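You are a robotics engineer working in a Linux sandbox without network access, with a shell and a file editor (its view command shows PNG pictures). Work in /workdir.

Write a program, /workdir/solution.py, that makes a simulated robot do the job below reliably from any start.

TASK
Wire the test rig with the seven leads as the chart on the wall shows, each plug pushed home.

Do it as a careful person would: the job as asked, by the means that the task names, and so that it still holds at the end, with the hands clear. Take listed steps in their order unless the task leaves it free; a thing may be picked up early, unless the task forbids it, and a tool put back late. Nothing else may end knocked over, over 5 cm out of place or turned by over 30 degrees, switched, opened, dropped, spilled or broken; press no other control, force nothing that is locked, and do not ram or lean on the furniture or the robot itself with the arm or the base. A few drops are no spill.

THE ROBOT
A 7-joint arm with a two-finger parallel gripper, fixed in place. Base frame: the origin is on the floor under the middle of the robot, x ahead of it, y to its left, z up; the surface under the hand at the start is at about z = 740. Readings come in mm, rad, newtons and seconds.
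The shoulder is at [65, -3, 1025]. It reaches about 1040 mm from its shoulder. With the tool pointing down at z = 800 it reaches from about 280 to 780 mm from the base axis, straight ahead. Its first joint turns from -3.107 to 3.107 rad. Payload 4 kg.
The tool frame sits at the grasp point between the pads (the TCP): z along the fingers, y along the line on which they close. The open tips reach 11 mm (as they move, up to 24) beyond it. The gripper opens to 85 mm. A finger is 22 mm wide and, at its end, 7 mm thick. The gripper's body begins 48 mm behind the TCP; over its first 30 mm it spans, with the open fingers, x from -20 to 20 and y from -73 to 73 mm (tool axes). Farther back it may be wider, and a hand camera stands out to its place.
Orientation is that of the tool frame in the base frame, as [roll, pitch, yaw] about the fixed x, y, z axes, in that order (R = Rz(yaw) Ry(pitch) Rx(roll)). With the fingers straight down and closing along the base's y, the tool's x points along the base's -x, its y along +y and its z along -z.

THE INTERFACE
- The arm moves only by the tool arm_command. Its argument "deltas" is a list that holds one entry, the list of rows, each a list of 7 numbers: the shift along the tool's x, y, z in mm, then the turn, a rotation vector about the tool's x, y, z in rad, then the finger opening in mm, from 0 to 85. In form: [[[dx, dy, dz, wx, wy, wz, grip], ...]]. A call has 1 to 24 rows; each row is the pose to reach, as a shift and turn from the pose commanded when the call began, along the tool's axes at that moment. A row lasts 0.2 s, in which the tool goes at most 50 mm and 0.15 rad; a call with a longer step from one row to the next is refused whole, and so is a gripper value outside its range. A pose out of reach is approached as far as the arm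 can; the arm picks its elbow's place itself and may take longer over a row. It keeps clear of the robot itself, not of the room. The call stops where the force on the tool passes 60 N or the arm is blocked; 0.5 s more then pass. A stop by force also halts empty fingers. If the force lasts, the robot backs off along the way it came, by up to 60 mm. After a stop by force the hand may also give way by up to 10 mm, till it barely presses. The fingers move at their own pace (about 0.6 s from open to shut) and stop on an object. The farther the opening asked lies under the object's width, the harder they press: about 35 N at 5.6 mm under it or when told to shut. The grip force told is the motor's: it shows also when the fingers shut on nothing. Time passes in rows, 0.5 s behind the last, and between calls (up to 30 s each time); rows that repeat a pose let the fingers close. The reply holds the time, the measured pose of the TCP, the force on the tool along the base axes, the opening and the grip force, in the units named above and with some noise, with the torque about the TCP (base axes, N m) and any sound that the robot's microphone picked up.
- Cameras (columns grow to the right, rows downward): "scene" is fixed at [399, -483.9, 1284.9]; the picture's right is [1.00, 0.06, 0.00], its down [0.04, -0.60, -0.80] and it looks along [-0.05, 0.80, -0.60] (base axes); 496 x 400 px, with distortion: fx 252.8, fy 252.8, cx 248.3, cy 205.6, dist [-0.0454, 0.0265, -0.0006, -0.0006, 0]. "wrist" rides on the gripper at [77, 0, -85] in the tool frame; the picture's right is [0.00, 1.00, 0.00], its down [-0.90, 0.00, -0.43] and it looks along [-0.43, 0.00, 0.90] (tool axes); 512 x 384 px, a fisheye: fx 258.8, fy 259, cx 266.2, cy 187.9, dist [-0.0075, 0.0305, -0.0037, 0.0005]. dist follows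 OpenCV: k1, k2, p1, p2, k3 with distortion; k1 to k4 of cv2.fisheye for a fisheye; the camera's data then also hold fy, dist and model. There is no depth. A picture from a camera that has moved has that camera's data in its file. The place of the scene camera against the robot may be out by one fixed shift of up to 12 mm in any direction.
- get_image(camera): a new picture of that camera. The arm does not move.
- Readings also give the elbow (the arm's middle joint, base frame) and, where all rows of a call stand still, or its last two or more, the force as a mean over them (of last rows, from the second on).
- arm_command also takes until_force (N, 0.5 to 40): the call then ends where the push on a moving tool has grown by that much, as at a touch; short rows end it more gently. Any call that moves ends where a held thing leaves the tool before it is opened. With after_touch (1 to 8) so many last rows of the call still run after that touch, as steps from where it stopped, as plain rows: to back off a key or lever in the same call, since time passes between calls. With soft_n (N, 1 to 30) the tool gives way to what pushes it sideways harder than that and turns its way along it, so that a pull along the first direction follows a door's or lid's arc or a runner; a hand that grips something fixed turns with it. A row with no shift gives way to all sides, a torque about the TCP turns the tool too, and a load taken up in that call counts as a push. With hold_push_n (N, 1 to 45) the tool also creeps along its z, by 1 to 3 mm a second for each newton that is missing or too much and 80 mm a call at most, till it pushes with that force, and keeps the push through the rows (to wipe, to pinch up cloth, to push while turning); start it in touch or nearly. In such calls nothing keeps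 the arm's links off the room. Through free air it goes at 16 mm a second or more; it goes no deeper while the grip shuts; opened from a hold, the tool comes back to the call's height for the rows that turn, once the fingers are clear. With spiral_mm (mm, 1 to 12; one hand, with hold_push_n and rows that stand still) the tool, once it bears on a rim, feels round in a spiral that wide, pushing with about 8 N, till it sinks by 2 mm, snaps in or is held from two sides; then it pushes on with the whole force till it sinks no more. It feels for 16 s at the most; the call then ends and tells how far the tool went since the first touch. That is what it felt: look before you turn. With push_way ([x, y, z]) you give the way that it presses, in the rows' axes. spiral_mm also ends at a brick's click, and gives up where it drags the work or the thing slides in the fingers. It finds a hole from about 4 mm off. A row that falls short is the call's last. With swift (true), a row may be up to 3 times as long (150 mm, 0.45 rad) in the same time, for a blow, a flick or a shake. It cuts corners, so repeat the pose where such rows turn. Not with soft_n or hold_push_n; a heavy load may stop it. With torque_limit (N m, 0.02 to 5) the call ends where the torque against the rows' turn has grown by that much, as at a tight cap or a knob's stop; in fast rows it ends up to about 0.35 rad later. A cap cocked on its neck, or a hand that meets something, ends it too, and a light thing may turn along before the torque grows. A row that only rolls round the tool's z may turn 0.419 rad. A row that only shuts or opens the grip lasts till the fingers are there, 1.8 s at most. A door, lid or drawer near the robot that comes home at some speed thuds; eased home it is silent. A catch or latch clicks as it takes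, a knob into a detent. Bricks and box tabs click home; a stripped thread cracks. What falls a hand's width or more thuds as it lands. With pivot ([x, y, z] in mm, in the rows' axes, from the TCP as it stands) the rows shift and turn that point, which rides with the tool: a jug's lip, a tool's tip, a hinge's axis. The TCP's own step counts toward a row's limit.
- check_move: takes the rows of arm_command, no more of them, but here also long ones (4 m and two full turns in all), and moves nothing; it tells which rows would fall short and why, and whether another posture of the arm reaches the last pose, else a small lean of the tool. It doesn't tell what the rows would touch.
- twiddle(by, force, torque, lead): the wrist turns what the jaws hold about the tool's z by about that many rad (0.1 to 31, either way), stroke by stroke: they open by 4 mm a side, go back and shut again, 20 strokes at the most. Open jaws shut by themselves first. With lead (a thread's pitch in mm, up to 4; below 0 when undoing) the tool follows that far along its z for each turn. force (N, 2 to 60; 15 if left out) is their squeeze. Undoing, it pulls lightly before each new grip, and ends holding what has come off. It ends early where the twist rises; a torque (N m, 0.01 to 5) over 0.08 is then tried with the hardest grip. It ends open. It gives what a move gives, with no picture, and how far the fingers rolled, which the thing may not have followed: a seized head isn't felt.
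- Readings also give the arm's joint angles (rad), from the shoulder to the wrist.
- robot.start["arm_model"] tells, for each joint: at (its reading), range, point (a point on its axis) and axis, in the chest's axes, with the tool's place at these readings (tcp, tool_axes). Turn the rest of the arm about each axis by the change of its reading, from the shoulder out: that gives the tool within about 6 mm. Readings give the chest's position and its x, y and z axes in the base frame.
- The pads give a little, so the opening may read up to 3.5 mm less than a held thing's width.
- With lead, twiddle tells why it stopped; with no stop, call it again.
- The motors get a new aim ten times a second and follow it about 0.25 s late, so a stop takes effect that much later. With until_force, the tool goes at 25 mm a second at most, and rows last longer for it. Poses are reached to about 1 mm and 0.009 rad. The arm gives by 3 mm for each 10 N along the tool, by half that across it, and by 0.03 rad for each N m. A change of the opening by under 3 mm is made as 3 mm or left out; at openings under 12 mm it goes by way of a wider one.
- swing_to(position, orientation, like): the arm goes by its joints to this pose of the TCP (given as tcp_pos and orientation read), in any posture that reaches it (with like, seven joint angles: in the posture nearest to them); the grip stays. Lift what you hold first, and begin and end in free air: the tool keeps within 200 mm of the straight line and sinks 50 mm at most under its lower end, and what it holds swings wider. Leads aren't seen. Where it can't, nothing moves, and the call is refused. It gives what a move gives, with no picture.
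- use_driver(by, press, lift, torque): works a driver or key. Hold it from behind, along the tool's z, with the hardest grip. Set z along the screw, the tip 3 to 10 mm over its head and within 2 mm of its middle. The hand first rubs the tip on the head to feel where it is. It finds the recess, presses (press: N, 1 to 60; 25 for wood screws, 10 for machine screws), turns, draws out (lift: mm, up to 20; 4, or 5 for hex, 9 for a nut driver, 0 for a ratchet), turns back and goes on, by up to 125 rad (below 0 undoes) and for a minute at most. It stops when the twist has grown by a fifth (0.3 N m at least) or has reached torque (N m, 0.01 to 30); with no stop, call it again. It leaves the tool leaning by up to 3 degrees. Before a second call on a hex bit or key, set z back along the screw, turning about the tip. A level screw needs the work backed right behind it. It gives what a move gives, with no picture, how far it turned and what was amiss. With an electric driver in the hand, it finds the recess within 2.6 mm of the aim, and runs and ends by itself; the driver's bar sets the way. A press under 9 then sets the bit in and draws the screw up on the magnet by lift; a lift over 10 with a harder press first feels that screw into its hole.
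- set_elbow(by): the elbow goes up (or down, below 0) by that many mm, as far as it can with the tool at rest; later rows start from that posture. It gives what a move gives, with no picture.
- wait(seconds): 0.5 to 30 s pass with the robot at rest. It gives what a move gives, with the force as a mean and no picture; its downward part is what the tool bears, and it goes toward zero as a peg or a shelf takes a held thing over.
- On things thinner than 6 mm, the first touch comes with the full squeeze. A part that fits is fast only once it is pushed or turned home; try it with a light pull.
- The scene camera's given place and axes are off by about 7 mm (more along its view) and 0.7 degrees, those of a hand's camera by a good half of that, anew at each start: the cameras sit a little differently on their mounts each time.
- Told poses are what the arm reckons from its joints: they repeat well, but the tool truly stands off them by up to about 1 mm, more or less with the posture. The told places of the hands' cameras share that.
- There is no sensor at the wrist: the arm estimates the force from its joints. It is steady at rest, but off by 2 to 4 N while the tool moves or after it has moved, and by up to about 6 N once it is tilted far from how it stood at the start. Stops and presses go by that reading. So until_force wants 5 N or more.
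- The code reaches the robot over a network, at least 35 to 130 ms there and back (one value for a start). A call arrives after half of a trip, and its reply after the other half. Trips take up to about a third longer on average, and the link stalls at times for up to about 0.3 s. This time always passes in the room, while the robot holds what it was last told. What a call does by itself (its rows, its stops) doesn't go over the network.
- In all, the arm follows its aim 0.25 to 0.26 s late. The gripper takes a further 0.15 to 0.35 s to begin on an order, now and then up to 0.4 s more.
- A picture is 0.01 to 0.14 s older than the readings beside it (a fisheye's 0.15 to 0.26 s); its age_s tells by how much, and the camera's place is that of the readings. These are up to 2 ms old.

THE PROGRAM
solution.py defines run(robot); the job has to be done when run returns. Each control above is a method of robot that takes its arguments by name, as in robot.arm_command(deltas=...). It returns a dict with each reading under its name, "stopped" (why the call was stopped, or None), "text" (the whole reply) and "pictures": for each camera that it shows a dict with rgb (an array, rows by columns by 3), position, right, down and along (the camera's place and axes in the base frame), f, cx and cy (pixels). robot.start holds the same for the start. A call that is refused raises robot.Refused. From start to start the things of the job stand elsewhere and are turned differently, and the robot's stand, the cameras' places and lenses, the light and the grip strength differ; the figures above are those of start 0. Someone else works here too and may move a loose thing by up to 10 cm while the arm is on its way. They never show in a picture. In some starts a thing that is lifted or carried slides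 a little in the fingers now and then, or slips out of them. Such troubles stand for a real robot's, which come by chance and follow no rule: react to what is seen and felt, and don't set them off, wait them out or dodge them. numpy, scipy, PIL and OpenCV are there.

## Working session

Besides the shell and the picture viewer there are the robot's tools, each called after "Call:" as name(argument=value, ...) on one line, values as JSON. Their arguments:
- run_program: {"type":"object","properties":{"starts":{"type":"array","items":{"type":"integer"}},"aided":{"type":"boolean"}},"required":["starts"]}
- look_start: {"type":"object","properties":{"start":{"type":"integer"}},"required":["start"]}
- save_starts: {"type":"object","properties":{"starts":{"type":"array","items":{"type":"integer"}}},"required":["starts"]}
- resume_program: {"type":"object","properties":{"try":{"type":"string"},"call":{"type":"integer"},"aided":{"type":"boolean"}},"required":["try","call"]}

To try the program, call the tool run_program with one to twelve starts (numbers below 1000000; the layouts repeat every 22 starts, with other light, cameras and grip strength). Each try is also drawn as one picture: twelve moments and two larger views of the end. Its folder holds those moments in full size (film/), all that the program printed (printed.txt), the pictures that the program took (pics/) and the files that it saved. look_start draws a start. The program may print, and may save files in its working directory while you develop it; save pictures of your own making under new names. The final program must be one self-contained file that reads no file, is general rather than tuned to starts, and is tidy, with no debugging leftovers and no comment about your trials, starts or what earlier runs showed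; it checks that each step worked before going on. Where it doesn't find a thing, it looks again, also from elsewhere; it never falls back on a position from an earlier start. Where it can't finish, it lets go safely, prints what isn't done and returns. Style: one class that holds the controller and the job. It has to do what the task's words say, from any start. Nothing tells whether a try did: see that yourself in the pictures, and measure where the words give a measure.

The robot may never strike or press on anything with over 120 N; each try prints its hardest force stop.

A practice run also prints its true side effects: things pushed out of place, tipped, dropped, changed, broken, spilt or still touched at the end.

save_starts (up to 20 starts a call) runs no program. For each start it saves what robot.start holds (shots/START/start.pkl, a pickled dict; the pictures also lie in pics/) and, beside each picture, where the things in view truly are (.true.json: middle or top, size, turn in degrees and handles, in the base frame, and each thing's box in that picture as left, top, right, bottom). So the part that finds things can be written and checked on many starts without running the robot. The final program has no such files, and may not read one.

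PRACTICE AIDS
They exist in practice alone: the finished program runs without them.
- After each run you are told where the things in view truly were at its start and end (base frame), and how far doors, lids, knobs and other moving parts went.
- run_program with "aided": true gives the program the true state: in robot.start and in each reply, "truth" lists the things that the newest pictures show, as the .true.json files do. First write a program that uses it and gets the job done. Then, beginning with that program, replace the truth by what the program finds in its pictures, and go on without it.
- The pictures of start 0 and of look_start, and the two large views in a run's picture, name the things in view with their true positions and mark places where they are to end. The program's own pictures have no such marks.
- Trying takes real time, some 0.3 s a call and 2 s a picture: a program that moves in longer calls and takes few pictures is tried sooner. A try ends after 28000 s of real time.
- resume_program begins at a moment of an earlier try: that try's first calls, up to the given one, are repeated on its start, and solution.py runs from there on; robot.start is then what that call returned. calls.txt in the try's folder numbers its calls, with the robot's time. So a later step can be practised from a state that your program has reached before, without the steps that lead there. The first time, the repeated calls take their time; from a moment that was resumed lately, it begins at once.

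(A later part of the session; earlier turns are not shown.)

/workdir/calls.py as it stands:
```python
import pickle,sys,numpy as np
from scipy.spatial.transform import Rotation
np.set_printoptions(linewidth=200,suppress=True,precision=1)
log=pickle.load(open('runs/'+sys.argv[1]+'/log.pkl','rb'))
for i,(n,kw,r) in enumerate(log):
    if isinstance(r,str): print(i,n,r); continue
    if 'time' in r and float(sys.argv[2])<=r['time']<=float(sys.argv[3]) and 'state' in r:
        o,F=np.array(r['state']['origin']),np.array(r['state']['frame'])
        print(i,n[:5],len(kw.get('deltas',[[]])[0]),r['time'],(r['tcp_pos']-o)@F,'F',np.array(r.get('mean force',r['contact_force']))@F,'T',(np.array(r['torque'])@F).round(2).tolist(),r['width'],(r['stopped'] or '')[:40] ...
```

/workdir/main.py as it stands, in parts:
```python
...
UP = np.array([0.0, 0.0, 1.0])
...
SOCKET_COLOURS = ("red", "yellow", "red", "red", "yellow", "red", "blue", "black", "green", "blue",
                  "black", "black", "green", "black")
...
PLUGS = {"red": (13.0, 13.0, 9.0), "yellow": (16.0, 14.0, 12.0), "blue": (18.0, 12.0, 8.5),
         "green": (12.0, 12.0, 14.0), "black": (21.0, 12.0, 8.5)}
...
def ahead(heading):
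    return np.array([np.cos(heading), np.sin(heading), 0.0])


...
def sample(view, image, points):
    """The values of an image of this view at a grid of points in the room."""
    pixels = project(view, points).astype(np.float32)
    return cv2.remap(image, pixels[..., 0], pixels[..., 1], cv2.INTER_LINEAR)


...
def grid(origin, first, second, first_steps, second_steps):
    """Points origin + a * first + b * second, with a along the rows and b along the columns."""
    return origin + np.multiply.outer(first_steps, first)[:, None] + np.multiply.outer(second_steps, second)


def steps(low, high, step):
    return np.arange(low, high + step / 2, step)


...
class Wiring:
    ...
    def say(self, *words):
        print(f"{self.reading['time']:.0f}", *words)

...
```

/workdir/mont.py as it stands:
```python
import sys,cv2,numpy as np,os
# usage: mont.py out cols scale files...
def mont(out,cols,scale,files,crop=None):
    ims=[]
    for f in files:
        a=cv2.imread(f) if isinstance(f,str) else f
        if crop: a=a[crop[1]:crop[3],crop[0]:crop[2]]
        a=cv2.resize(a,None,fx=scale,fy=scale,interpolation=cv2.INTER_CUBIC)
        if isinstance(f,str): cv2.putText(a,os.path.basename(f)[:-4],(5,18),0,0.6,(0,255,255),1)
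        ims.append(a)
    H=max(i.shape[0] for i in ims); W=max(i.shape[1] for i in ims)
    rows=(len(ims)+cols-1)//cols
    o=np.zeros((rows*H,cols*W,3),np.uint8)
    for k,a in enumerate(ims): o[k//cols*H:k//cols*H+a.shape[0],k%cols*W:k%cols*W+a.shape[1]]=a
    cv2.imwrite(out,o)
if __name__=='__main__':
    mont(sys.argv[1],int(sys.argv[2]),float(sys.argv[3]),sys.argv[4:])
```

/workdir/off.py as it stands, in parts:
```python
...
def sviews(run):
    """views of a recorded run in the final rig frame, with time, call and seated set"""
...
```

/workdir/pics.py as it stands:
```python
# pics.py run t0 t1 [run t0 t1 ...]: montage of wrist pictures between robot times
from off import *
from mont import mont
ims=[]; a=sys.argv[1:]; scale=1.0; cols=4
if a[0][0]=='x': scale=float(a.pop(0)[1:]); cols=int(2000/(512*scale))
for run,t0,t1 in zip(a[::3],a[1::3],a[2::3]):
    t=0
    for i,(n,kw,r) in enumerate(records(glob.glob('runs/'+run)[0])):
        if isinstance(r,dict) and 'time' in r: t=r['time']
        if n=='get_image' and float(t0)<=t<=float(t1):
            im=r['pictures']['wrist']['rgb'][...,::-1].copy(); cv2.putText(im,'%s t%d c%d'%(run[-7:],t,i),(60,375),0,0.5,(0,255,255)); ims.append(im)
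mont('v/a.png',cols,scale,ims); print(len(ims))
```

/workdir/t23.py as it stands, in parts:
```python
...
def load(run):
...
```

View /workdir/v/a.png

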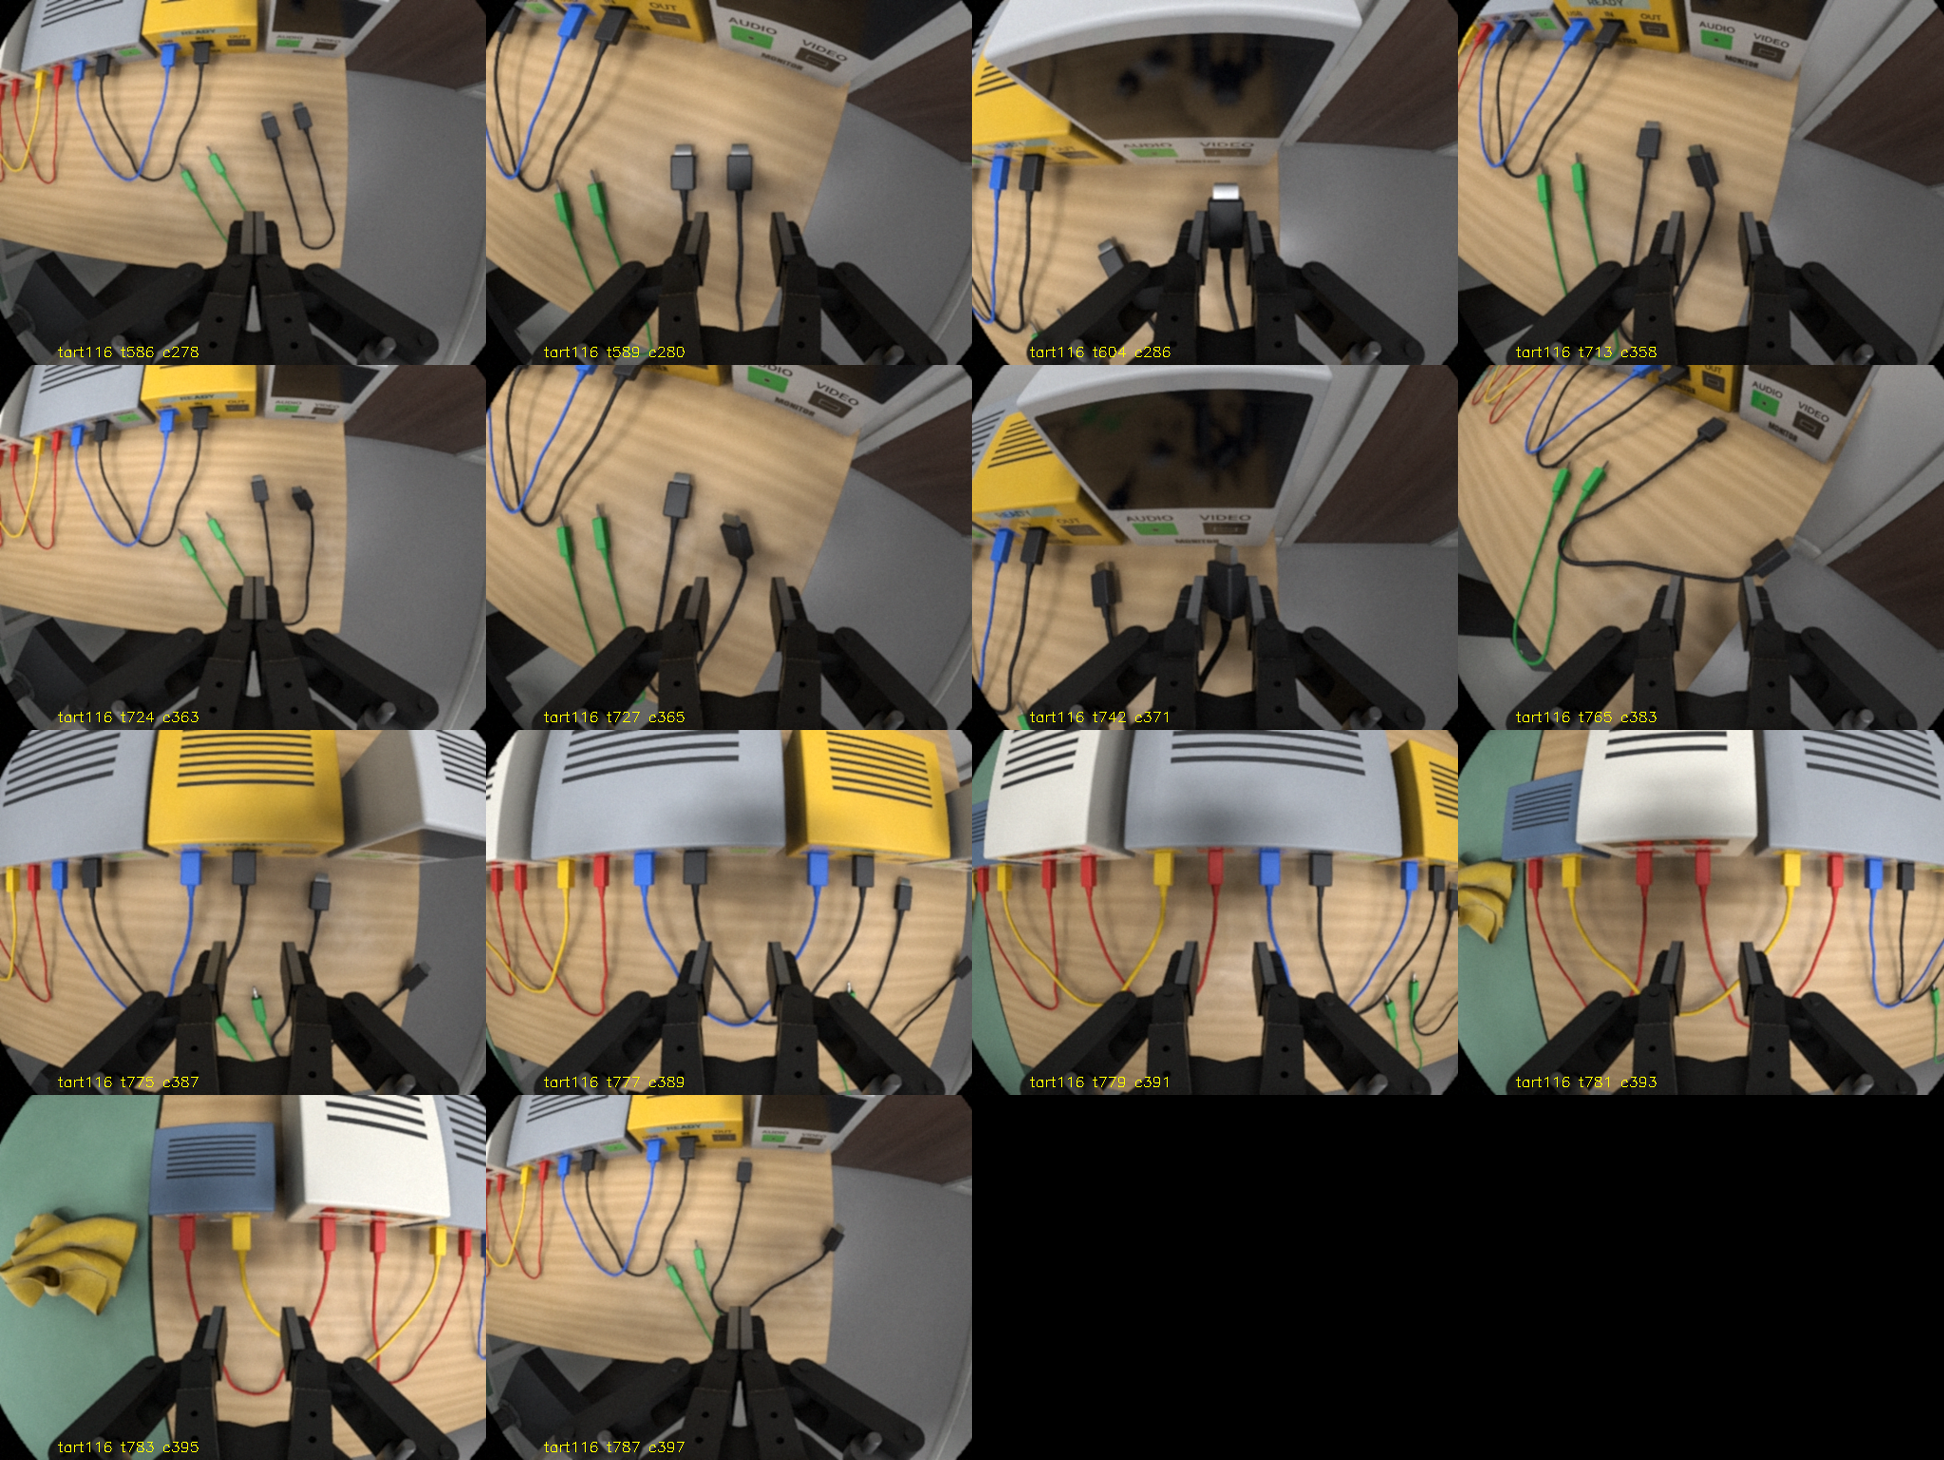

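```bash
cd /workdir && cat > t51.py <<'EOF'
# all pushes: sequences
import glob,re,sys,numpy as np
sys.path.insert(0,'/workdir')
from main import PLUGS,SOCKET_COLOURS
def pushes(pats):
    out=[]
    for run in sorted(sum([glob.glob('runs/'+p) for p in pats],[])):
        cur=None
        for l in open(run+'/say.txt'):
            if '== socket' in l: sock=int(l.split()[3])
            m=re.match(r'(\d+) plug \[(.*?)\] (-?\d+) \[(.*)\]',l)
            if m: tilt=round(np.degrees(float(m[4].split(',')[0]))); back=float(m[4].split(',')[1])
            m=re.match(r'(\d+)   push \((.*?)\) (\S+) (\S+) \[(.*?)\] (\S+)(.*)',l)
            if m:
                tr=float(m[3])
                if cur is None or tr<=cur['s'][-1][0]:
                    cur=dict(run=run[5:],t=int(m[1]),sock=sock,col=SOCKET_COLOURS[sock],offer=m[2].replace(' ',''),tilt=tilt,back=back,s=[],ok=False); out.append(cur)
                cur['s'].append((tr,float(m[4]),*map(float,m[5].split()),'snap' in m[7])); cur['ok']|='snap' in m[7]
    return out
if __name__=='__main__':
    P=pushes(sys.argv[1:])
    for col in PLUGS:
        ok=[p for p in P if p['col']==col and p['ok']]
        pre=[[s for s in p['s'] if not s[5]] for p in ok]
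        print(col,PLUGS[col][2],len(ok),'first depth',np.percentile([p['s'][0][1] for p in ok],[0,5,50,95]).round(1),'max load before snap',np.percentile([max([s[2] for s in q],default=0) for q in pre],[0,50,90,100]))
        for lo,hi in ((8,14),(14,18),(18,22),(22,26),(26,50)):
            d=[s[1] for q in pre for s in q if lo<=s[2]<hi]
            if d: print('   load',lo,hi,len(d),np.percentile(d,[0,5,25,50,100]).round(1))
    print('slow successes')
    for p in P:
        if p['ok'] and any(s[2]>=14 and s[1]<PLUGS[p['col']][2]-6 for s in p['s']): print(p['run'],p['t'],p['sock'],p['col'][:3],p['tilt'],p['offer'],' '.join('%.1f@%d'%s[1:3] for s in p['s']))
    print('failures')
    for p in P:
        if not p['ok'] and not ('116' in p['run'] and p['t']>640) and not ('018_start36' in p['run']): print(p['run'],p['t'],p['sock'],p['col'][:3],p['tilt'],p['offer'],' '.join('%.1f@%d'%s[1:3] for s in p['s']),'side',p['s'][-1][3:5])
EOF
python3 t51.py '016*' '018*' '020*'
```

```text
red 9.0 112 first depth [0.5 0.8 2.6 3.6] max load before snap [ 8.  14.  18.9 25. ]
   load 8 14 174 [0.5 1.1 2.5 3.4 8.2]
   load 14 18 59 [0.8 2.7 3.4 3.9 6.8]
   load 18 22 18 [3.4 3.4 3.8 4.2 5. ]
   load 22 26 3 [3.7 3.7 3.8 4.  4.2]
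yellow 12.0 56 first depth [4.8 4.9 5.6 6.2] max load before snap [ 9. 13. 16. 18.]
   load 8 14 97 [ 4.9  5.2  5.8  7.1 10.5]
   load 14 18 24 [ 6.3  6.9  7.6  8.3 10.2]
   load 18 22 1 [6.8 6.8 6.8 6.8 6.8]
blue 8.5 56 first depth [-1.4  0.9  1.6  2.7] max load before snap [ 9. 18. 23. 27.]
   load 8 14 85 [0.7 1.  1.5 2.1 6.4]
   load 14 18 52 [-1.4  1.7  2.7  3.7  7.8]
   load 18 22 23 [-1.3  2.2  3.4  3.8  7.4]
   load 22 26 12 [3.5 3.6 3.8 4.2 5.2]
   load 26 50 3 [3.8 3.9 4.1 4.4 4.5]
green 14.0 56 first depth [5.9 6.8 7.7 8.4] max load before snap [ 8. 14. 18. 22.]
   load 8 14 87 [ 5.9  7.   7.6  8.2 12.2]
   load 14 18 30 [ 6.7  7.6  8.2  9.1 11.7]
   load 18 22 12 [ 7.7  8.   8.4  8.8 10.2]
   load 22 26 1 [9.9 9.9 9.9 9.9 9.9]
black 8.5 113 first depth [0.3 1.1 1.9 2.7] max load before snap [ 9. 16. 20. 26.]
   load 8 14 176 [0.3 1.3 1.9 2.7 7.1]
   load 14 18 84 [1.6 2.6 3.4 4.2 6.9]
   load 18 22 30 [3.4 3.5 3.9 4.4 7.4]
   load 22 26 7 [4.5 4.5 4.6 4.9 6. ]
   load 26 50 1 [4.5 4.5 4.5 4.5 4.5]
slow successes
016_start14 96 0 red 35 0,0,0 1.9@11 2.7@15 3.4@17 7.6@19 7.9@24
016_start19 164 13 bla 35 0,0,0 0.5@12 2.4@14 3.8@17 8.6@17 8.7@22
016_start19 385 6 blu 15 0,0,0 0.7@12 0.8@16 2.2@20 6.9@18 7.1@24
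016_start24 414 9 blu 15 0,0,0 1.0@6 1.6@12 1.7@17 5.7@20 8.0@20 8.2@25
016_start26 139 5 red 35 0,0,0 1.7@9 2.3@12 2.9@16 7.0@17 7.8@22
016_start26 640 6 blu 35 0,0,0 1.0@11 1.9@15 3.7@21 6.7@23
018_start31 523 6 blu 15 0,2.5,0 0.8@10 1.9@14 2.7@18 7.3@17 7.3@22
018_start31 609 12 gre 35 0,0,0 7.0@8 7.8@14 8.4@18 13.1@18 13.2@26
018_start31 663 8 gre 35 0,2.5,0 7.1@9 7.9@14 11.9@13 12.4@17
018_start31 750 11 bla 35 0,0,0 0.3@11 2.1@15 6.7@13 6.9@20
018_start32 494 2 red 35 0,0,0 0.8@11 2.5@14 3.4@19 7.5@18 8.1@24
018_start37 114 9 blu 35 0,0,0 1.7@9 2.0@14 3.7@16 3.7@22 8.5@20 8.5@27
018_start37 155 6 blu 35 0,0,0 1.1@10 2.4@15 5.7@17 7.3@19 7.3@26
018_start45 327 2 red 35 0,0,0 0.8@14 3.3@14 4.4@19 8.1@17 8.2@26
018_start45 623 9 blu 35 0,0,0 1.8@8 2.2@14 3.8@18 3.8@24 8.6@22
018_start48 646 6 blu 35 0,0,0 0.9@10 2.1@14 5.0@18 7.4@19 7.5@27
020_start110 884 11 bla 15 0,0,0 1.7@9 2.2@14 3.5@18 4.4@20 4.5@26 8.5@26
020_start111 675 6 blu 35 0,0,0 1.5@10 2.1@15 4.4@15 4.5@22 8.6@20 8.6@27
020_start112 537 9 blu 15 0,0,0 1.2@10 1.6@14 3.6@15 3.7@20 3.8@26 8.5@24
020_start112 755 12 gre 35 0,0,0 6.8@9 7.4@14 8.2@18 12.4@17 12.6@23
020_start113 775 6 blu 35 0,0,0 1.3@10 1.8@16 2.7@20 7.0@20 8.4@22
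020_start114 546 12 gre 35 0,0,0 7.2@12 7.8@15 8.4@19 9.1@21 13.4@21
020_start114 663 6 blu 15 0,0,0 -1.4@14 -1.3@18 3.7@18 3.9@22
020_start115 562 3 red 35 0,0,0 0.7@12 2.7@16 3.4@21 4.0@25 8.4@23
020_start117 699 11 bla 35 0,0,0 1.2@8 1.6@14 2.6@15 6.3@19 7.9@20
020_start121 745 8 gre 35 0,-2.5,0 5.9@10 6.7@14 7.7@19 11.9@18 12.0@25
failures
016_start14 462 8 gre 15 0,0,0 7.9@8 9.1@12 9.5@16 10.3@20 10.8@26 10.8@27 10.9@28 10.9@28 10.9@28 side (3.0, -2.0)
016_start14 477 8 gre 15 6,0,0 7.7@9 8.3@13 8.3@17 8.4@21 10.4@26 11.9@26 12.0@29 12.1@29 12.1@29 side (4.0, -4.0)
016_start14 493 8 gre 15 -6,0,-3 1.9@14 1.9@18 1.9@25 side (-1.0, -3.0)
016_start14 500 8 gre 15 13,0,0 1.1@20 1.1@24 side (-0.0, -5.0)
016_start14 506 8 gre 15 0,0,-3 1.6@16 1.6@19 1.5@24 side (-1.0, -3.0)
016_start14 514 8 gre 15 0,0,3 1.7@17 1.7@22 side (-0.0, -6.0)
016_start14 519 8 gre 15 -11,0,-5.5 2.8@10 2.8@19 2.8@23 side (-1.0, -3.0)
016_start14 527 8 gre 15 19,0,0 1.0@17 1.1@21 side (1.0, -3.0)
016_start14 533 8 gre 15 0,3,0 1.8@16 1.8@23 side (-0.0, -6.0)
016_start14 539 8 gre 15 0,-3,0 1.9@14 1.8@20 1.9@24 side (1.0, -2.0)
016_start26 181 1 yel 35 0,0,0 -1.0@18 -1.0@24 side (2.0, -2.0)
016_start26 186 1 yel 35 6,0,0 -1.1@18 -1.1@23 side (3.0, -3.0)
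016_start26 192 1 yel 35 -6,0,-3 -0.9@17 -0.9@24 side (3.0, -5.0)
016_start26 198 1 yel 35 13,0,0 -0.8@19 -0.8@25 side (2.0, -3.0)
016_start26 204 1 yel 35 0,0,-3 -0.9@16 -0.8@23 side (2.0, -4.0)
016_start26 210 1 yel 35 0,0,3 -0.9@18 -0.9@25 side (3.0, -4.0)
016_start26 216 1 yel 35 -11,0,-5.5 -1.1@15 -1.0@21 -1.1@25 side (2.0, -1.0)
016_start26 224 1 yel 35 19,0,0 -0.3@20 -0.2@26 side (3.0, -2.0)
016_start26 230 1 yel 35 0,3,0 -0.9@17 -0.9@23 side (2.0, -3.0)
018_start31 207 4 yel 35 0,0,0 -1.5@19 -1.5@23 side (-1.0, -4.0)
018_start31 212 4 yel 35 0,-2.5,0 -1.7@19 -1.7@23 side (-0.0, -4.0)
018_start31 404 10 bla 35 0,0,0 -1.2@13 -1.1@20 -1.1@25 side (-2.0, -4.0)
018_start31 411 10 bla 35 0,-2.5,0 -1.3@14 -1.4@21 side (-2.0, -5.0)
018_start31 509 6 blu 15 0,0,0 -1.6@11 -1.6@18 -1.6@22 side (1.0, -2.0)
018_start31 516 6 blu 15 0,-2.5,0 -1.7@14 -1.7@19 -1.8@23 side (1.0, -3.0)
018_start31 654 8 gre 35 0,0,0 -1.6@23 side (1.0, -5.0)
018_start31 658 8 gre 35 0,-2.5,0 -1.4@22 side (1.0, -5.0)
018_start37 906 8 gre 15 0,0,0 0.3@18 0.3@23 side (-1.0, -5.0)
018_start37 912 8 gre 15 0,-2.5,0 0.3@18 0.3@23 side (-1.0, -5.0)
020_start114 840 11 bla 35 0,0,0 -0.8@12 -0.7@19 -0.7@25 side (-1.0, 0.0)
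020_start114 847 11 bla 35 0,-2.5,0 -0.8@14 -0.8@21 side (1.0, -2.0)
020_start114 852 11 bla 35 0,2.5,0 -0.5@13 -0.6@20 -0.4@26 side (-1.0, -0.0)
020_start114 859 11 bla 35 6,0,0 -0.2@13 -0.1@19 0.1@27 side (0.0, 1.0)
020_start116 608 13 bla 35 0,0,0 -0.3@10 -0.2@15 -0.0@18 -0.1@25 side (-4.0, 0.0)
020_start116 616 13 bla 35 0,-2.5,0 0.1@7 0.1@11 0.1@21 0.5@24 side (-4.0, -2.0)
020_start116 625 13 bla 35 0,2.5,0 0.4@9 0.5@15 0.5@19 0.8@22 side (-5.0, -3.0)
020_start116 634 13 bla 35 6,0,0 1.3@10 1.3@15 1.5@19 2.0@24 2.4@28 2.9@33 4.3@37 7.9@37 11.5@37 side (-3.0, 7.0)
020_start117 388 9 blu 15 0,0,0 0.9@8 1.9@12 3.5@15 4.4@18 4.5@25 4.6@27 4.7@28 4.8@30 5.1@30 side (3.0, 1.0)
020_start117 402 9 blu 15 0,-2.5,0 0.0@10 0.1@16 0.1@21 side (-2.0, -3.0)
020_start121 331 6 blu 35 0,0,0 -0.6@11 -0.6@19 -0.6@23 side (-1.0, -4.0)
020_start121 740 8 gre 35 0,0,0 -2.2@23 side (1.0, -2.0)
```

```bash
cd /workdir && cat > t49.py <<'EOF'
from off import *
from mont import mont
import re
ims=[]
for run,t0 in [('020_start116',587),('020_start116',126),('020_start114',821),('020_start117',363),('020_start121',310),('020_start121',717),('020_start120',634)]:
    run='runs/'+run; V=sviews(run); L=[l for l in open(run+'/say.txt').read().split('\n') if l[:1].isdigit() and int(l.split()[0])>=t0]
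    for i,l in enumerate(L):
        if '== socket' in l: sock=int(l.split()[3])
        if ' gripped' in l:
            front=np.array(re.search(r'\[(.*)\]',l)[1].split(),float)
            j=i+1
            while '  push' not in L[j]: j+=1
            v=[v for v in V if v.t<int(L[j].split()[0])][-1]; w,h,tip=PLUGS[SOCKET_COLOURS[sock]]
            c=v.tcp+v.tool@front
            im=sample(v,v.rgb,grid(c+h/2*UP,-ahead(0),-ahead(np.pi/2),steps(-20,50,0.15),steps(-22,22,0.15)))[...,::-1]
            im=(255*(im/255.)**0.6).astype(np.uint8).copy()
            p=lambda x,y:(int((y+22)/0.15),int((x+20)/0.15))
            cv2.rectangle(im,p(0,-w/2),p(30,w/2),(0,255,255),1); cv2.putText(im,'%s t%d'%(run[-3:],v.t),(5,20),0,0.6,(0,255,255))
            pl=sample(v,v.rgb,grid(v.sockets[sock],-UP,-ahead(np.pi/2),steps(-20,20,0.15),steps(-22,22,0.15)))[...,::-1]
            pl=(255*(pl/255.)**0.6).astype(np.uint8).copy(); cv2.rectangle(pl,p(-11.5,-16),p(11.5,16),(255,255,0),1); cv2.drawMarker(pl,p(0,0),(255,255,0),0,12)
            ims.append(np.vstack([pl,im])); break
mont('v/a.png',7,0.95,ims)
EOF
python3 t49.py
```

```text
(no output)
```

View /workdir/v/a.png

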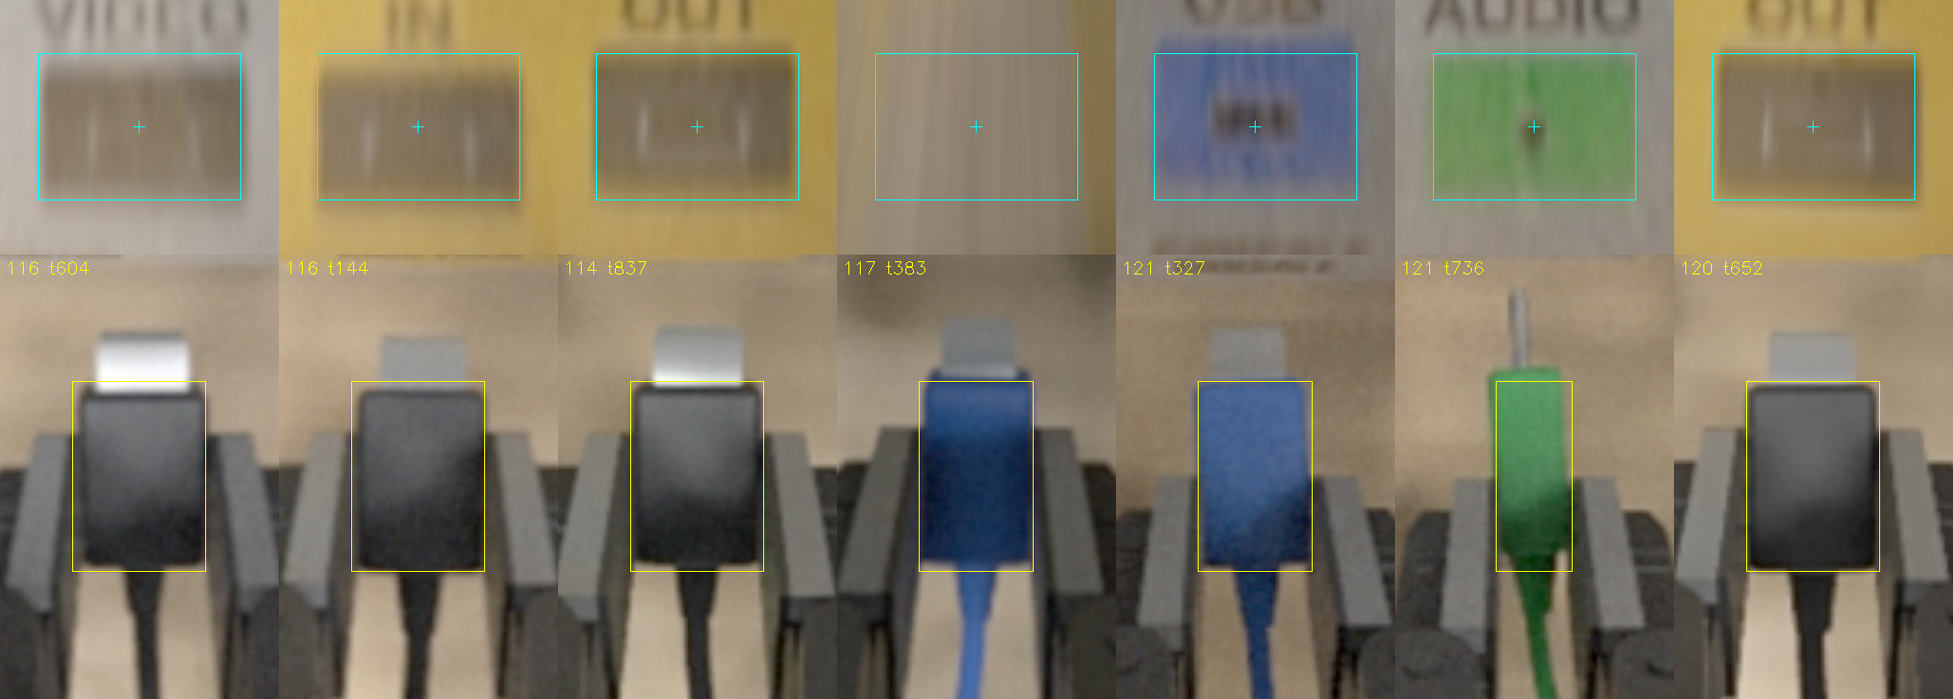

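```bash
cd /workdir && python3 pics.py x0.95 020_start110 303 342 020_start110 400 440; awk '$1>=300 && $1<=440' runs/020_start110/say.txt | grep -v "push\|pairs" | cut -c1-200; python3 - <<'EOF'
import sys; sys.path.insert(0,'/workdir')
from t51 import *
import collections
P=pushes(['009*','01[0-9]*','020*'])
print(collections.Counter(p['offer'] for p in P if p['ok'])); print(collections.Counter(p['offer'] for p in P))
EOF
```

```text
16
305 survey 1 red(-96,306,54,1.4)
305 == socket 2 red tilt 20
309 plug [-97.3 305.3] 55 [0.26, 6.0, 0.0, 27.0, 0.48, 0.4]
309 entry (0, np.float64(16.0))
318 missed 0.0
334 not there
338 survey 2 red(-82,293,47,1.2)
338 == socket 2 red tilt 20
344 not there
359 survey 7 
362 tug [-145.  215.] pinch [-185.  241.  -47.    5.] goal [-180.  275.]
371 pinched 2.0
391 out 0 0.0
391 out 1 0.3
392 out 3 -0.4
394 out 4 -0.1
394 out 5 -0.4
402 survey 3 red(-103,301,54,1.4)
402 == socket 2 red tilt 20
406 plug [-104.9  299.6] 57 [0.26, 6.0, 0.0, 27.0, 0.48, 0.4]
406 entry (0, np.float64(16.0))
414 halted [-109.  293.  780.] stopped in row 1: the force on the tool changed by as much as was asked; the commanded pose now lies on the row's line, as far along as the tool got []
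414 missed 26.7
432 not there
435 survey 2 red(-92,289,32,1.1)
435 == socket 2 red tilt 20Traceback (most recent call last):
  File "<stdin>", line 4, in <module>
  File "/workdir/t51.py", line 9, in pushes
    for l in open(run+'/say.txt'):
             ~~~~^^^^^^^^^^^^^^^^
FileNotFoundError: [Errno 2] No such file or directory: 'runs/009_start1/say.txt'
```

View /workdir/v/a.png

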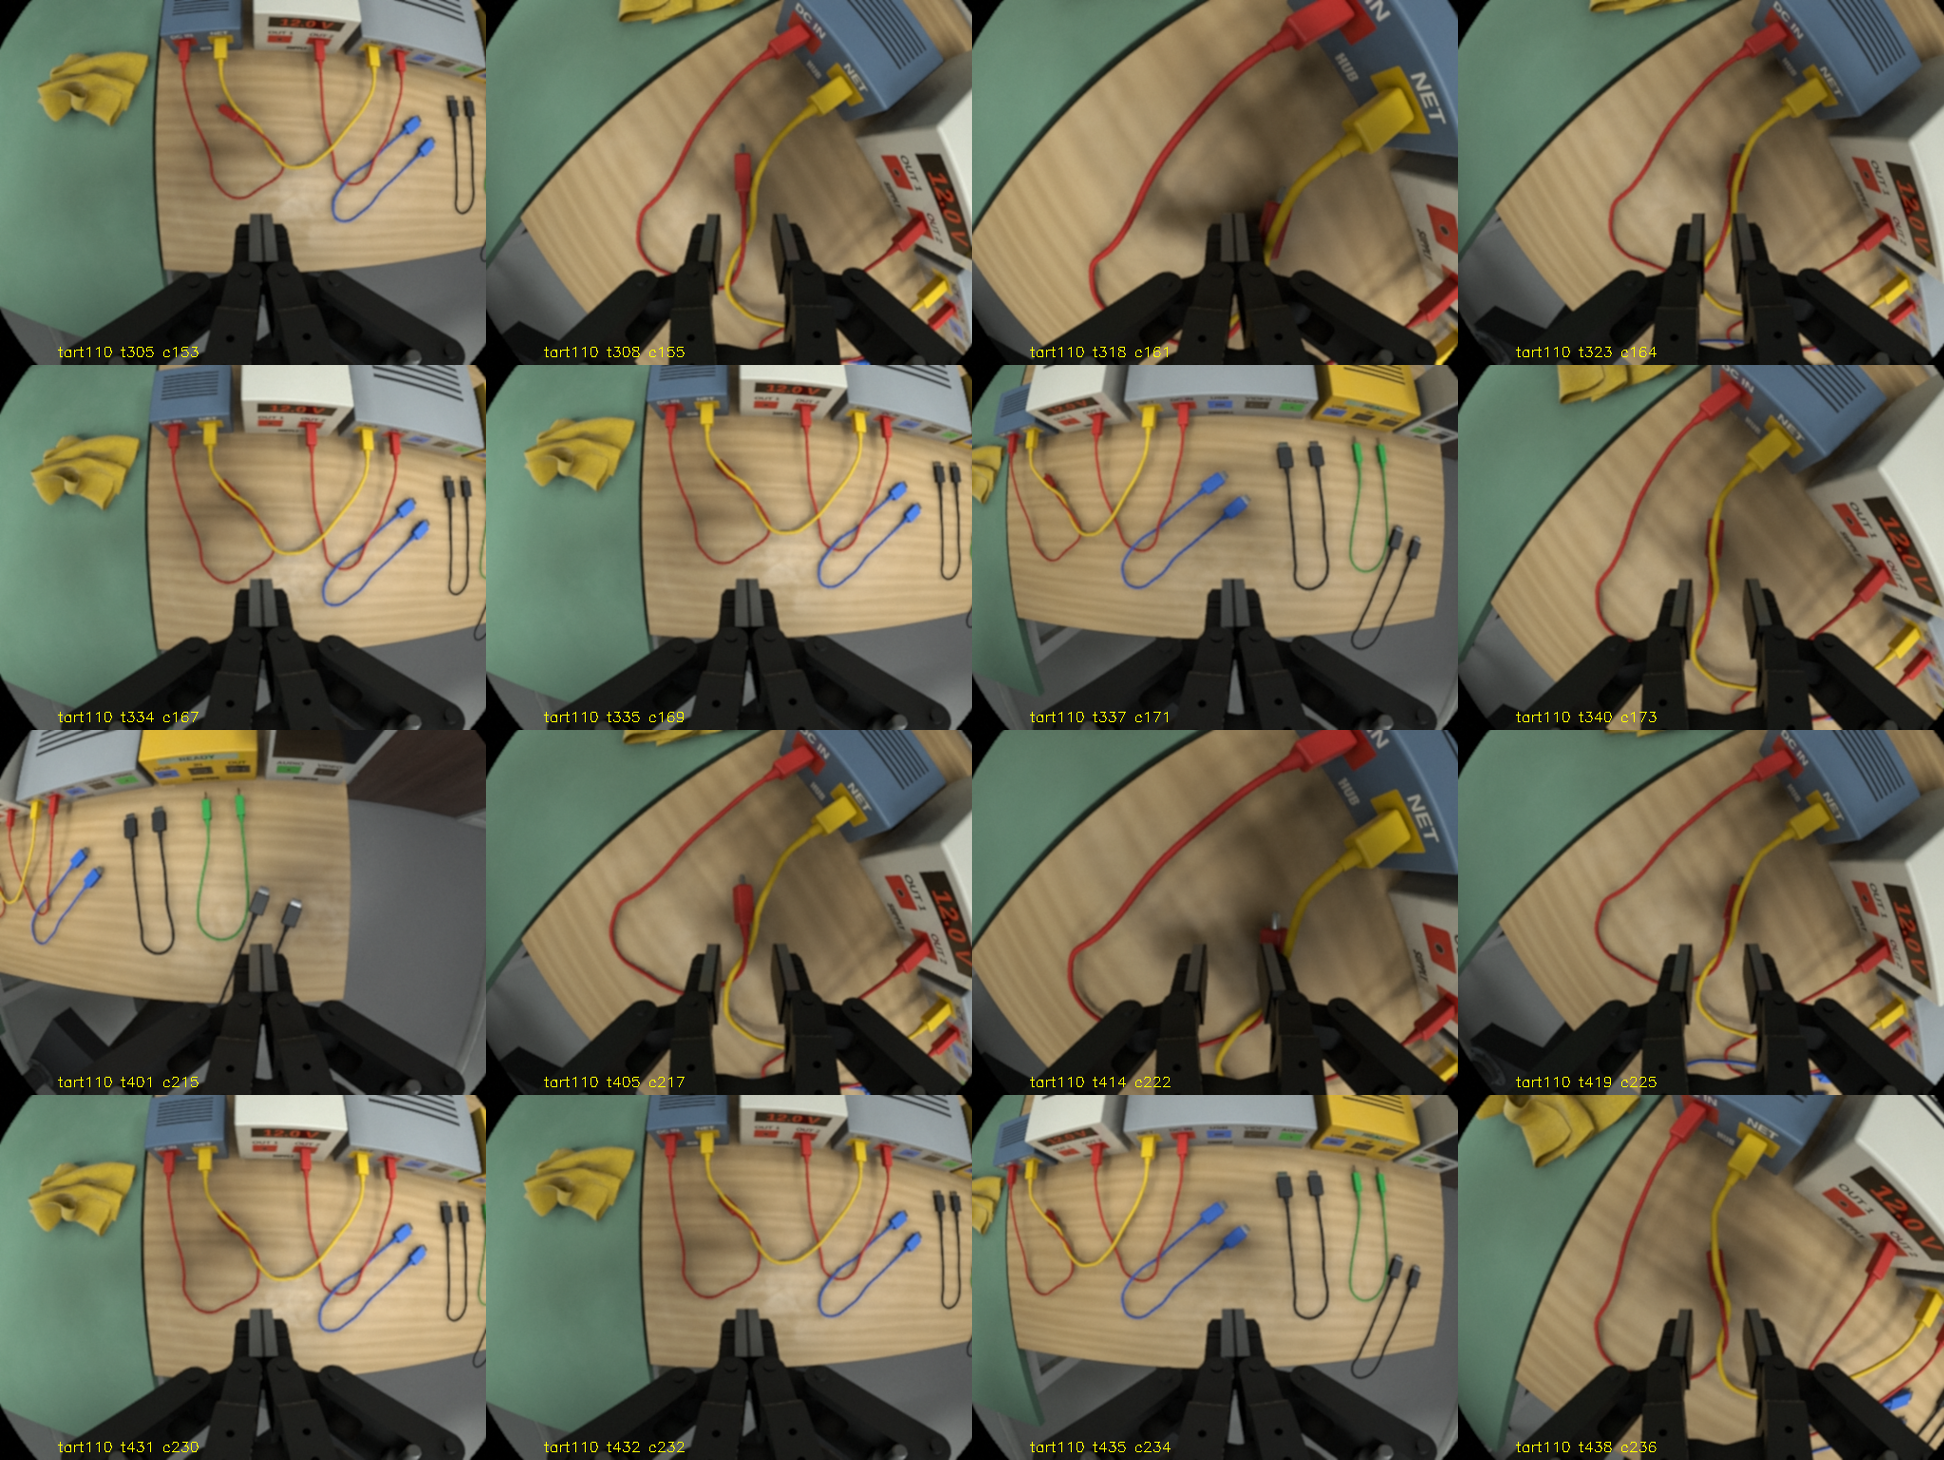

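```bash
cd /workdir && grep -l "push" runs/01[0-5]*/*.txt runs/009*/*.txt 2>/dev/null | xargs grep -h "snap" | grep -o "push ([^)]*)\|push [-0-9]* " | sort | uniq -c | sort -rn | head -12; python3 pics.py x0.95 020_start116 1670 1800;  awk '$1>=1677 && $1<=1700' runs/020_start116/say.txt | cut -c1-120
```

```text
    201 push (0, 0)
      8 push 18 
      4 push (0, 0, 0)
      3 push 23 
      2 push 13 
      2 push (13, 0, 0)
      1 push (0, -5)
3
1677 survey 1 bla(-193,-317,-81,1.4)
1677 pairs black [5]
1677 == socket 13 black tilt 20
1682 plug [-191.8 -315.3] -78 [0.79, 6.0, 0.0, 35.0, 0.0, -0.08]
1688 gripped 21.2 35.4 [ 6.8 -0.  36.5]
```

View /workdir/v/a.png

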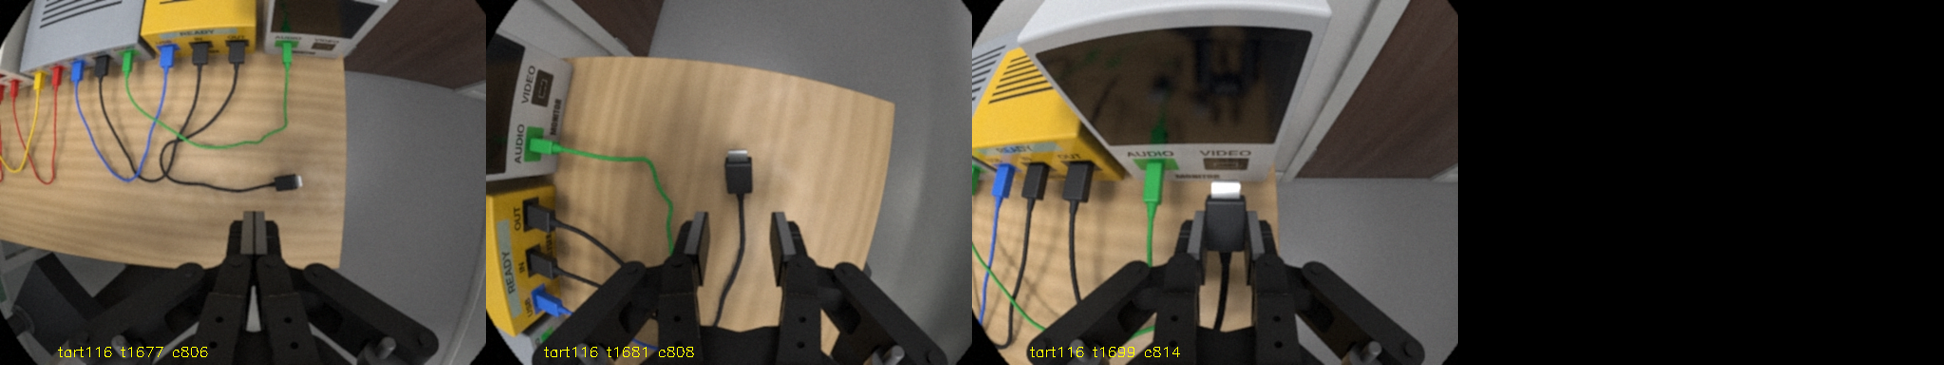

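```bash
cd /workdir && python3 calls.py 020_start116 588 612 | cut -c1-130; echo; python3 calls.py 020_start114 822 841 | cut -c1-130; echo;  python3 calls.py 020_start116 127 150 | cut -c1-130; python3 pics.py x0.95 020_start114 820 840 020_start114 895 905;  python3 - <<'EOF'
import pickle,numpy as np
log=pickle.load(open('/workdir/runs/020_start116/log.pkl','rb'))
for n,kw,r in log:
    if isinstance(r,dict) and 'time' in r and 588<r['time']<609: print(r['time'],r['joint angles'],r['orientation'],r['finger_force'],[l for l in r['text'].split('\n') if not l.startswith(('time','tcp','orie','contact','torque','width','finger','joint','elbow','chest','mean'))])
EOF
```

```text
279 arm_c 6 589.3 [-132.8 -349.2  837.6] F [-0.7 -0.4  0.6] T [0.02, 0.36, 0.02] 34.7  
281 arm_c 3 591.3 [-146.1 -351.4  813.4] F [-0.   1.3  1.2] T [-0.1, 0.27, -0.2] 34.7  
282 arm_c 2 594.2 [-115.1 -342.7  767.3] F [-1.2  0.8 -1.2] T [-0.17, -0.14, 0.02] 34.7  
283 arm_c 4 596.3 [-115.  -342.7  768.1] F [ 0.   1.3 -0.6] T [-0.13, 0.06, -0.12] 21.2  
284 arm_c 3 600.1 [-140.2 -349.7  828.4] F [-0.3 -1.8  0.9] T [0.23, 0.26, 0.22] 21.2  
285 arm_c 3 604.0 [ -62.3 -366.6  822. ] F [-0.3 -0.   1.3] T [0.07, 0.4, 0.05] 20.7  
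287 arm_c 5 605.7 [ -43.7 -367.   802.5] F [-0.9  1.7  1.3] T [-0.24, 0.16, -0.25] 20.7  
288 arm_c 6 607.6 [ -37.6 -368.   801.6] F [-11.    1.8   2.6] T [0.25, 0.25, 0.21] 20.7  
289 arm_c 3 608.8 [ -37.7 -368.4  801.2] F [-16.    5.5   2.7] T [0.11, 0.29, 0.09] 20.7  
290 arm_c 4 610.2 [ -37.6 -368.2  800.8] F [-18.8   3.9   1.5] T [0.2, 0.59, 0.22] 20.7  
291 arm_c 3 611.5 [ -37.6 -368.2  800. ] F [-25.5   5.8   0.9] T [0.04, 0.37, -0.06] 20.7  

32 swing_to it found no way there; nothing moved
404 arm_c 9 823.8 [-103.5 -277.9  837.9] F [-0.7  1.5  0.8] T [-0.26, -0.18, 0.0] 34.8  
406 arm_c 3 825.8 [-113.8 -283.5  813.3] F [-0.5 -0.6  1.7] T [0.0, -0.11, 0.2] 34.8  
407 arm_c 2 828.5 [ -90.1 -263.4  768.1] F [0.8 0.  1. ] T [-0.11, -0.07, 0.2] 34.8  
408 arm_c 4 830.5 [ -90.2 -263.5  768.3] F [ 0.8 -0.1  1. ] T [-0.1, -0.14, 0.19] 20.8  
409 arm_c 3 834.3 [-109.8 -280.1  827.9] F [-0.9  2.5  1.5] T [-0.34, -0.13, -0.02] 20.8  
410 arm_c 6 837.1 [ -62.6 -247.9  822.8] F [-1.1  0.2 -0.5] T [-0.06, -0.14, -0.03] 20.8  
412 arm_c 5 838.8 [ -44.3 -247.8  802.6] F [-1.6  0.5  0.8] T [-0.14, -0.12, 0.04] 20.8  
413 arm_c 6 840.5 [ -38.3 -248.9  801.7] F [-13.9   0.8   1.8] T [-0.06, -0.02, 0.16] 20.8  

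62 arm_c 7 129.3 [ -96.9 -127.3  838. ] F [-0.9  1.2 -0.4] T [-0.22, -0.08, 0.01] 34.7  
64 arm_c 3 131.3 [-106.6 -119.7  812.8] F [-1.9 -0.2 -0.9] T [0.15, -0.13, -0.03] 34.7  
65 arm_c 2 134.1 [ -79.9 -137.6  767.5] F [-0.8  1.3  1.1] T [0.1, 0.18, -0.03] 34.7  
66 arm_c 4 136.1 [ -80.1 -137.5  767.6] F [-0.9  1.3  1.2] T [0.08, 0.17, -0.04] 21.2  
67 arm_c 3 140.0 [-101.9 -122.7  828.5] F [-1.8 -1.   1.2] T [0.09, -0.05, -0.24] 21.2  
68 arm_c 5 144.1 [ -62.6 -197.8  821.4] F [-0.1  1.6  0.3] T [-0.21, 0.35, -0.49] 21.2  
70 arm_c 5 145.8 [ -43.8 -197.7  801.7] F [-2.2 -0.2  0.3] T [0.03, -0.2, 0.08] 21.2  
71 arm_c 6 147.7 [ -35.5 -198.   801.6] F [-10.3   0.8   1.3] T [0.04, -0.19, 0.08] 21.2  
72 arm_c 3 148.9 [ -34.6 -197.8  801.7] F [-13.3   0.9   1.9] T [0.09, 0.32, 0.02] 21.2  
5
589.3 [-0.134, 0.937, 0.068, 1.114, -0.452, 1.033, 1.492] [-3.142, -0.346, 1.098] 0.1 []
591.3 [-0.37, 0.972, -0.14, 1.283, -0.651, 0.869, 1.789] [-3.14, -0.611, 1.065] 0.1 []
594.2 [-0.325, 1.065, -0.157, 1.251, -0.661, 0.789, 1.791] [-3.138, -0.609, 1.065] 0.0 []
596.3 [-0.326, 1.063, -0.157, 1.253, -0.661, 0.789, 1.791] [-3.14, -0.609, 1.065] 36.1 []
600.1 [-0.354, 0.951, -0.129, 1.271, -0.648, 0.892, 1.759] [-3.14, -0.609, 1.066] 36.5 []
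604.0 [-0.19, 0.979, -0.059, 1.222, -0.719, 0.7, 1.459] [-3.138, -0.609, 0.787] 35.9 []
605.7 [-0.166, 1.031, -0.059, 1.173, -0.719, 0.682, 1.443] [-3.14, -0.611, 0.787] 35.6 []
607.6 [-0.15, 1.042, -0.049, 1.15, -0.712, 0.689, 1.421] [3.142, -0.606, 0.787] 35.3 []
608.8 [-0.155, 1.044, -0.054, 1.15, -0.714, 0.688, 1.426] [-3.14, -0.611, 0.784] 36.0 []
```

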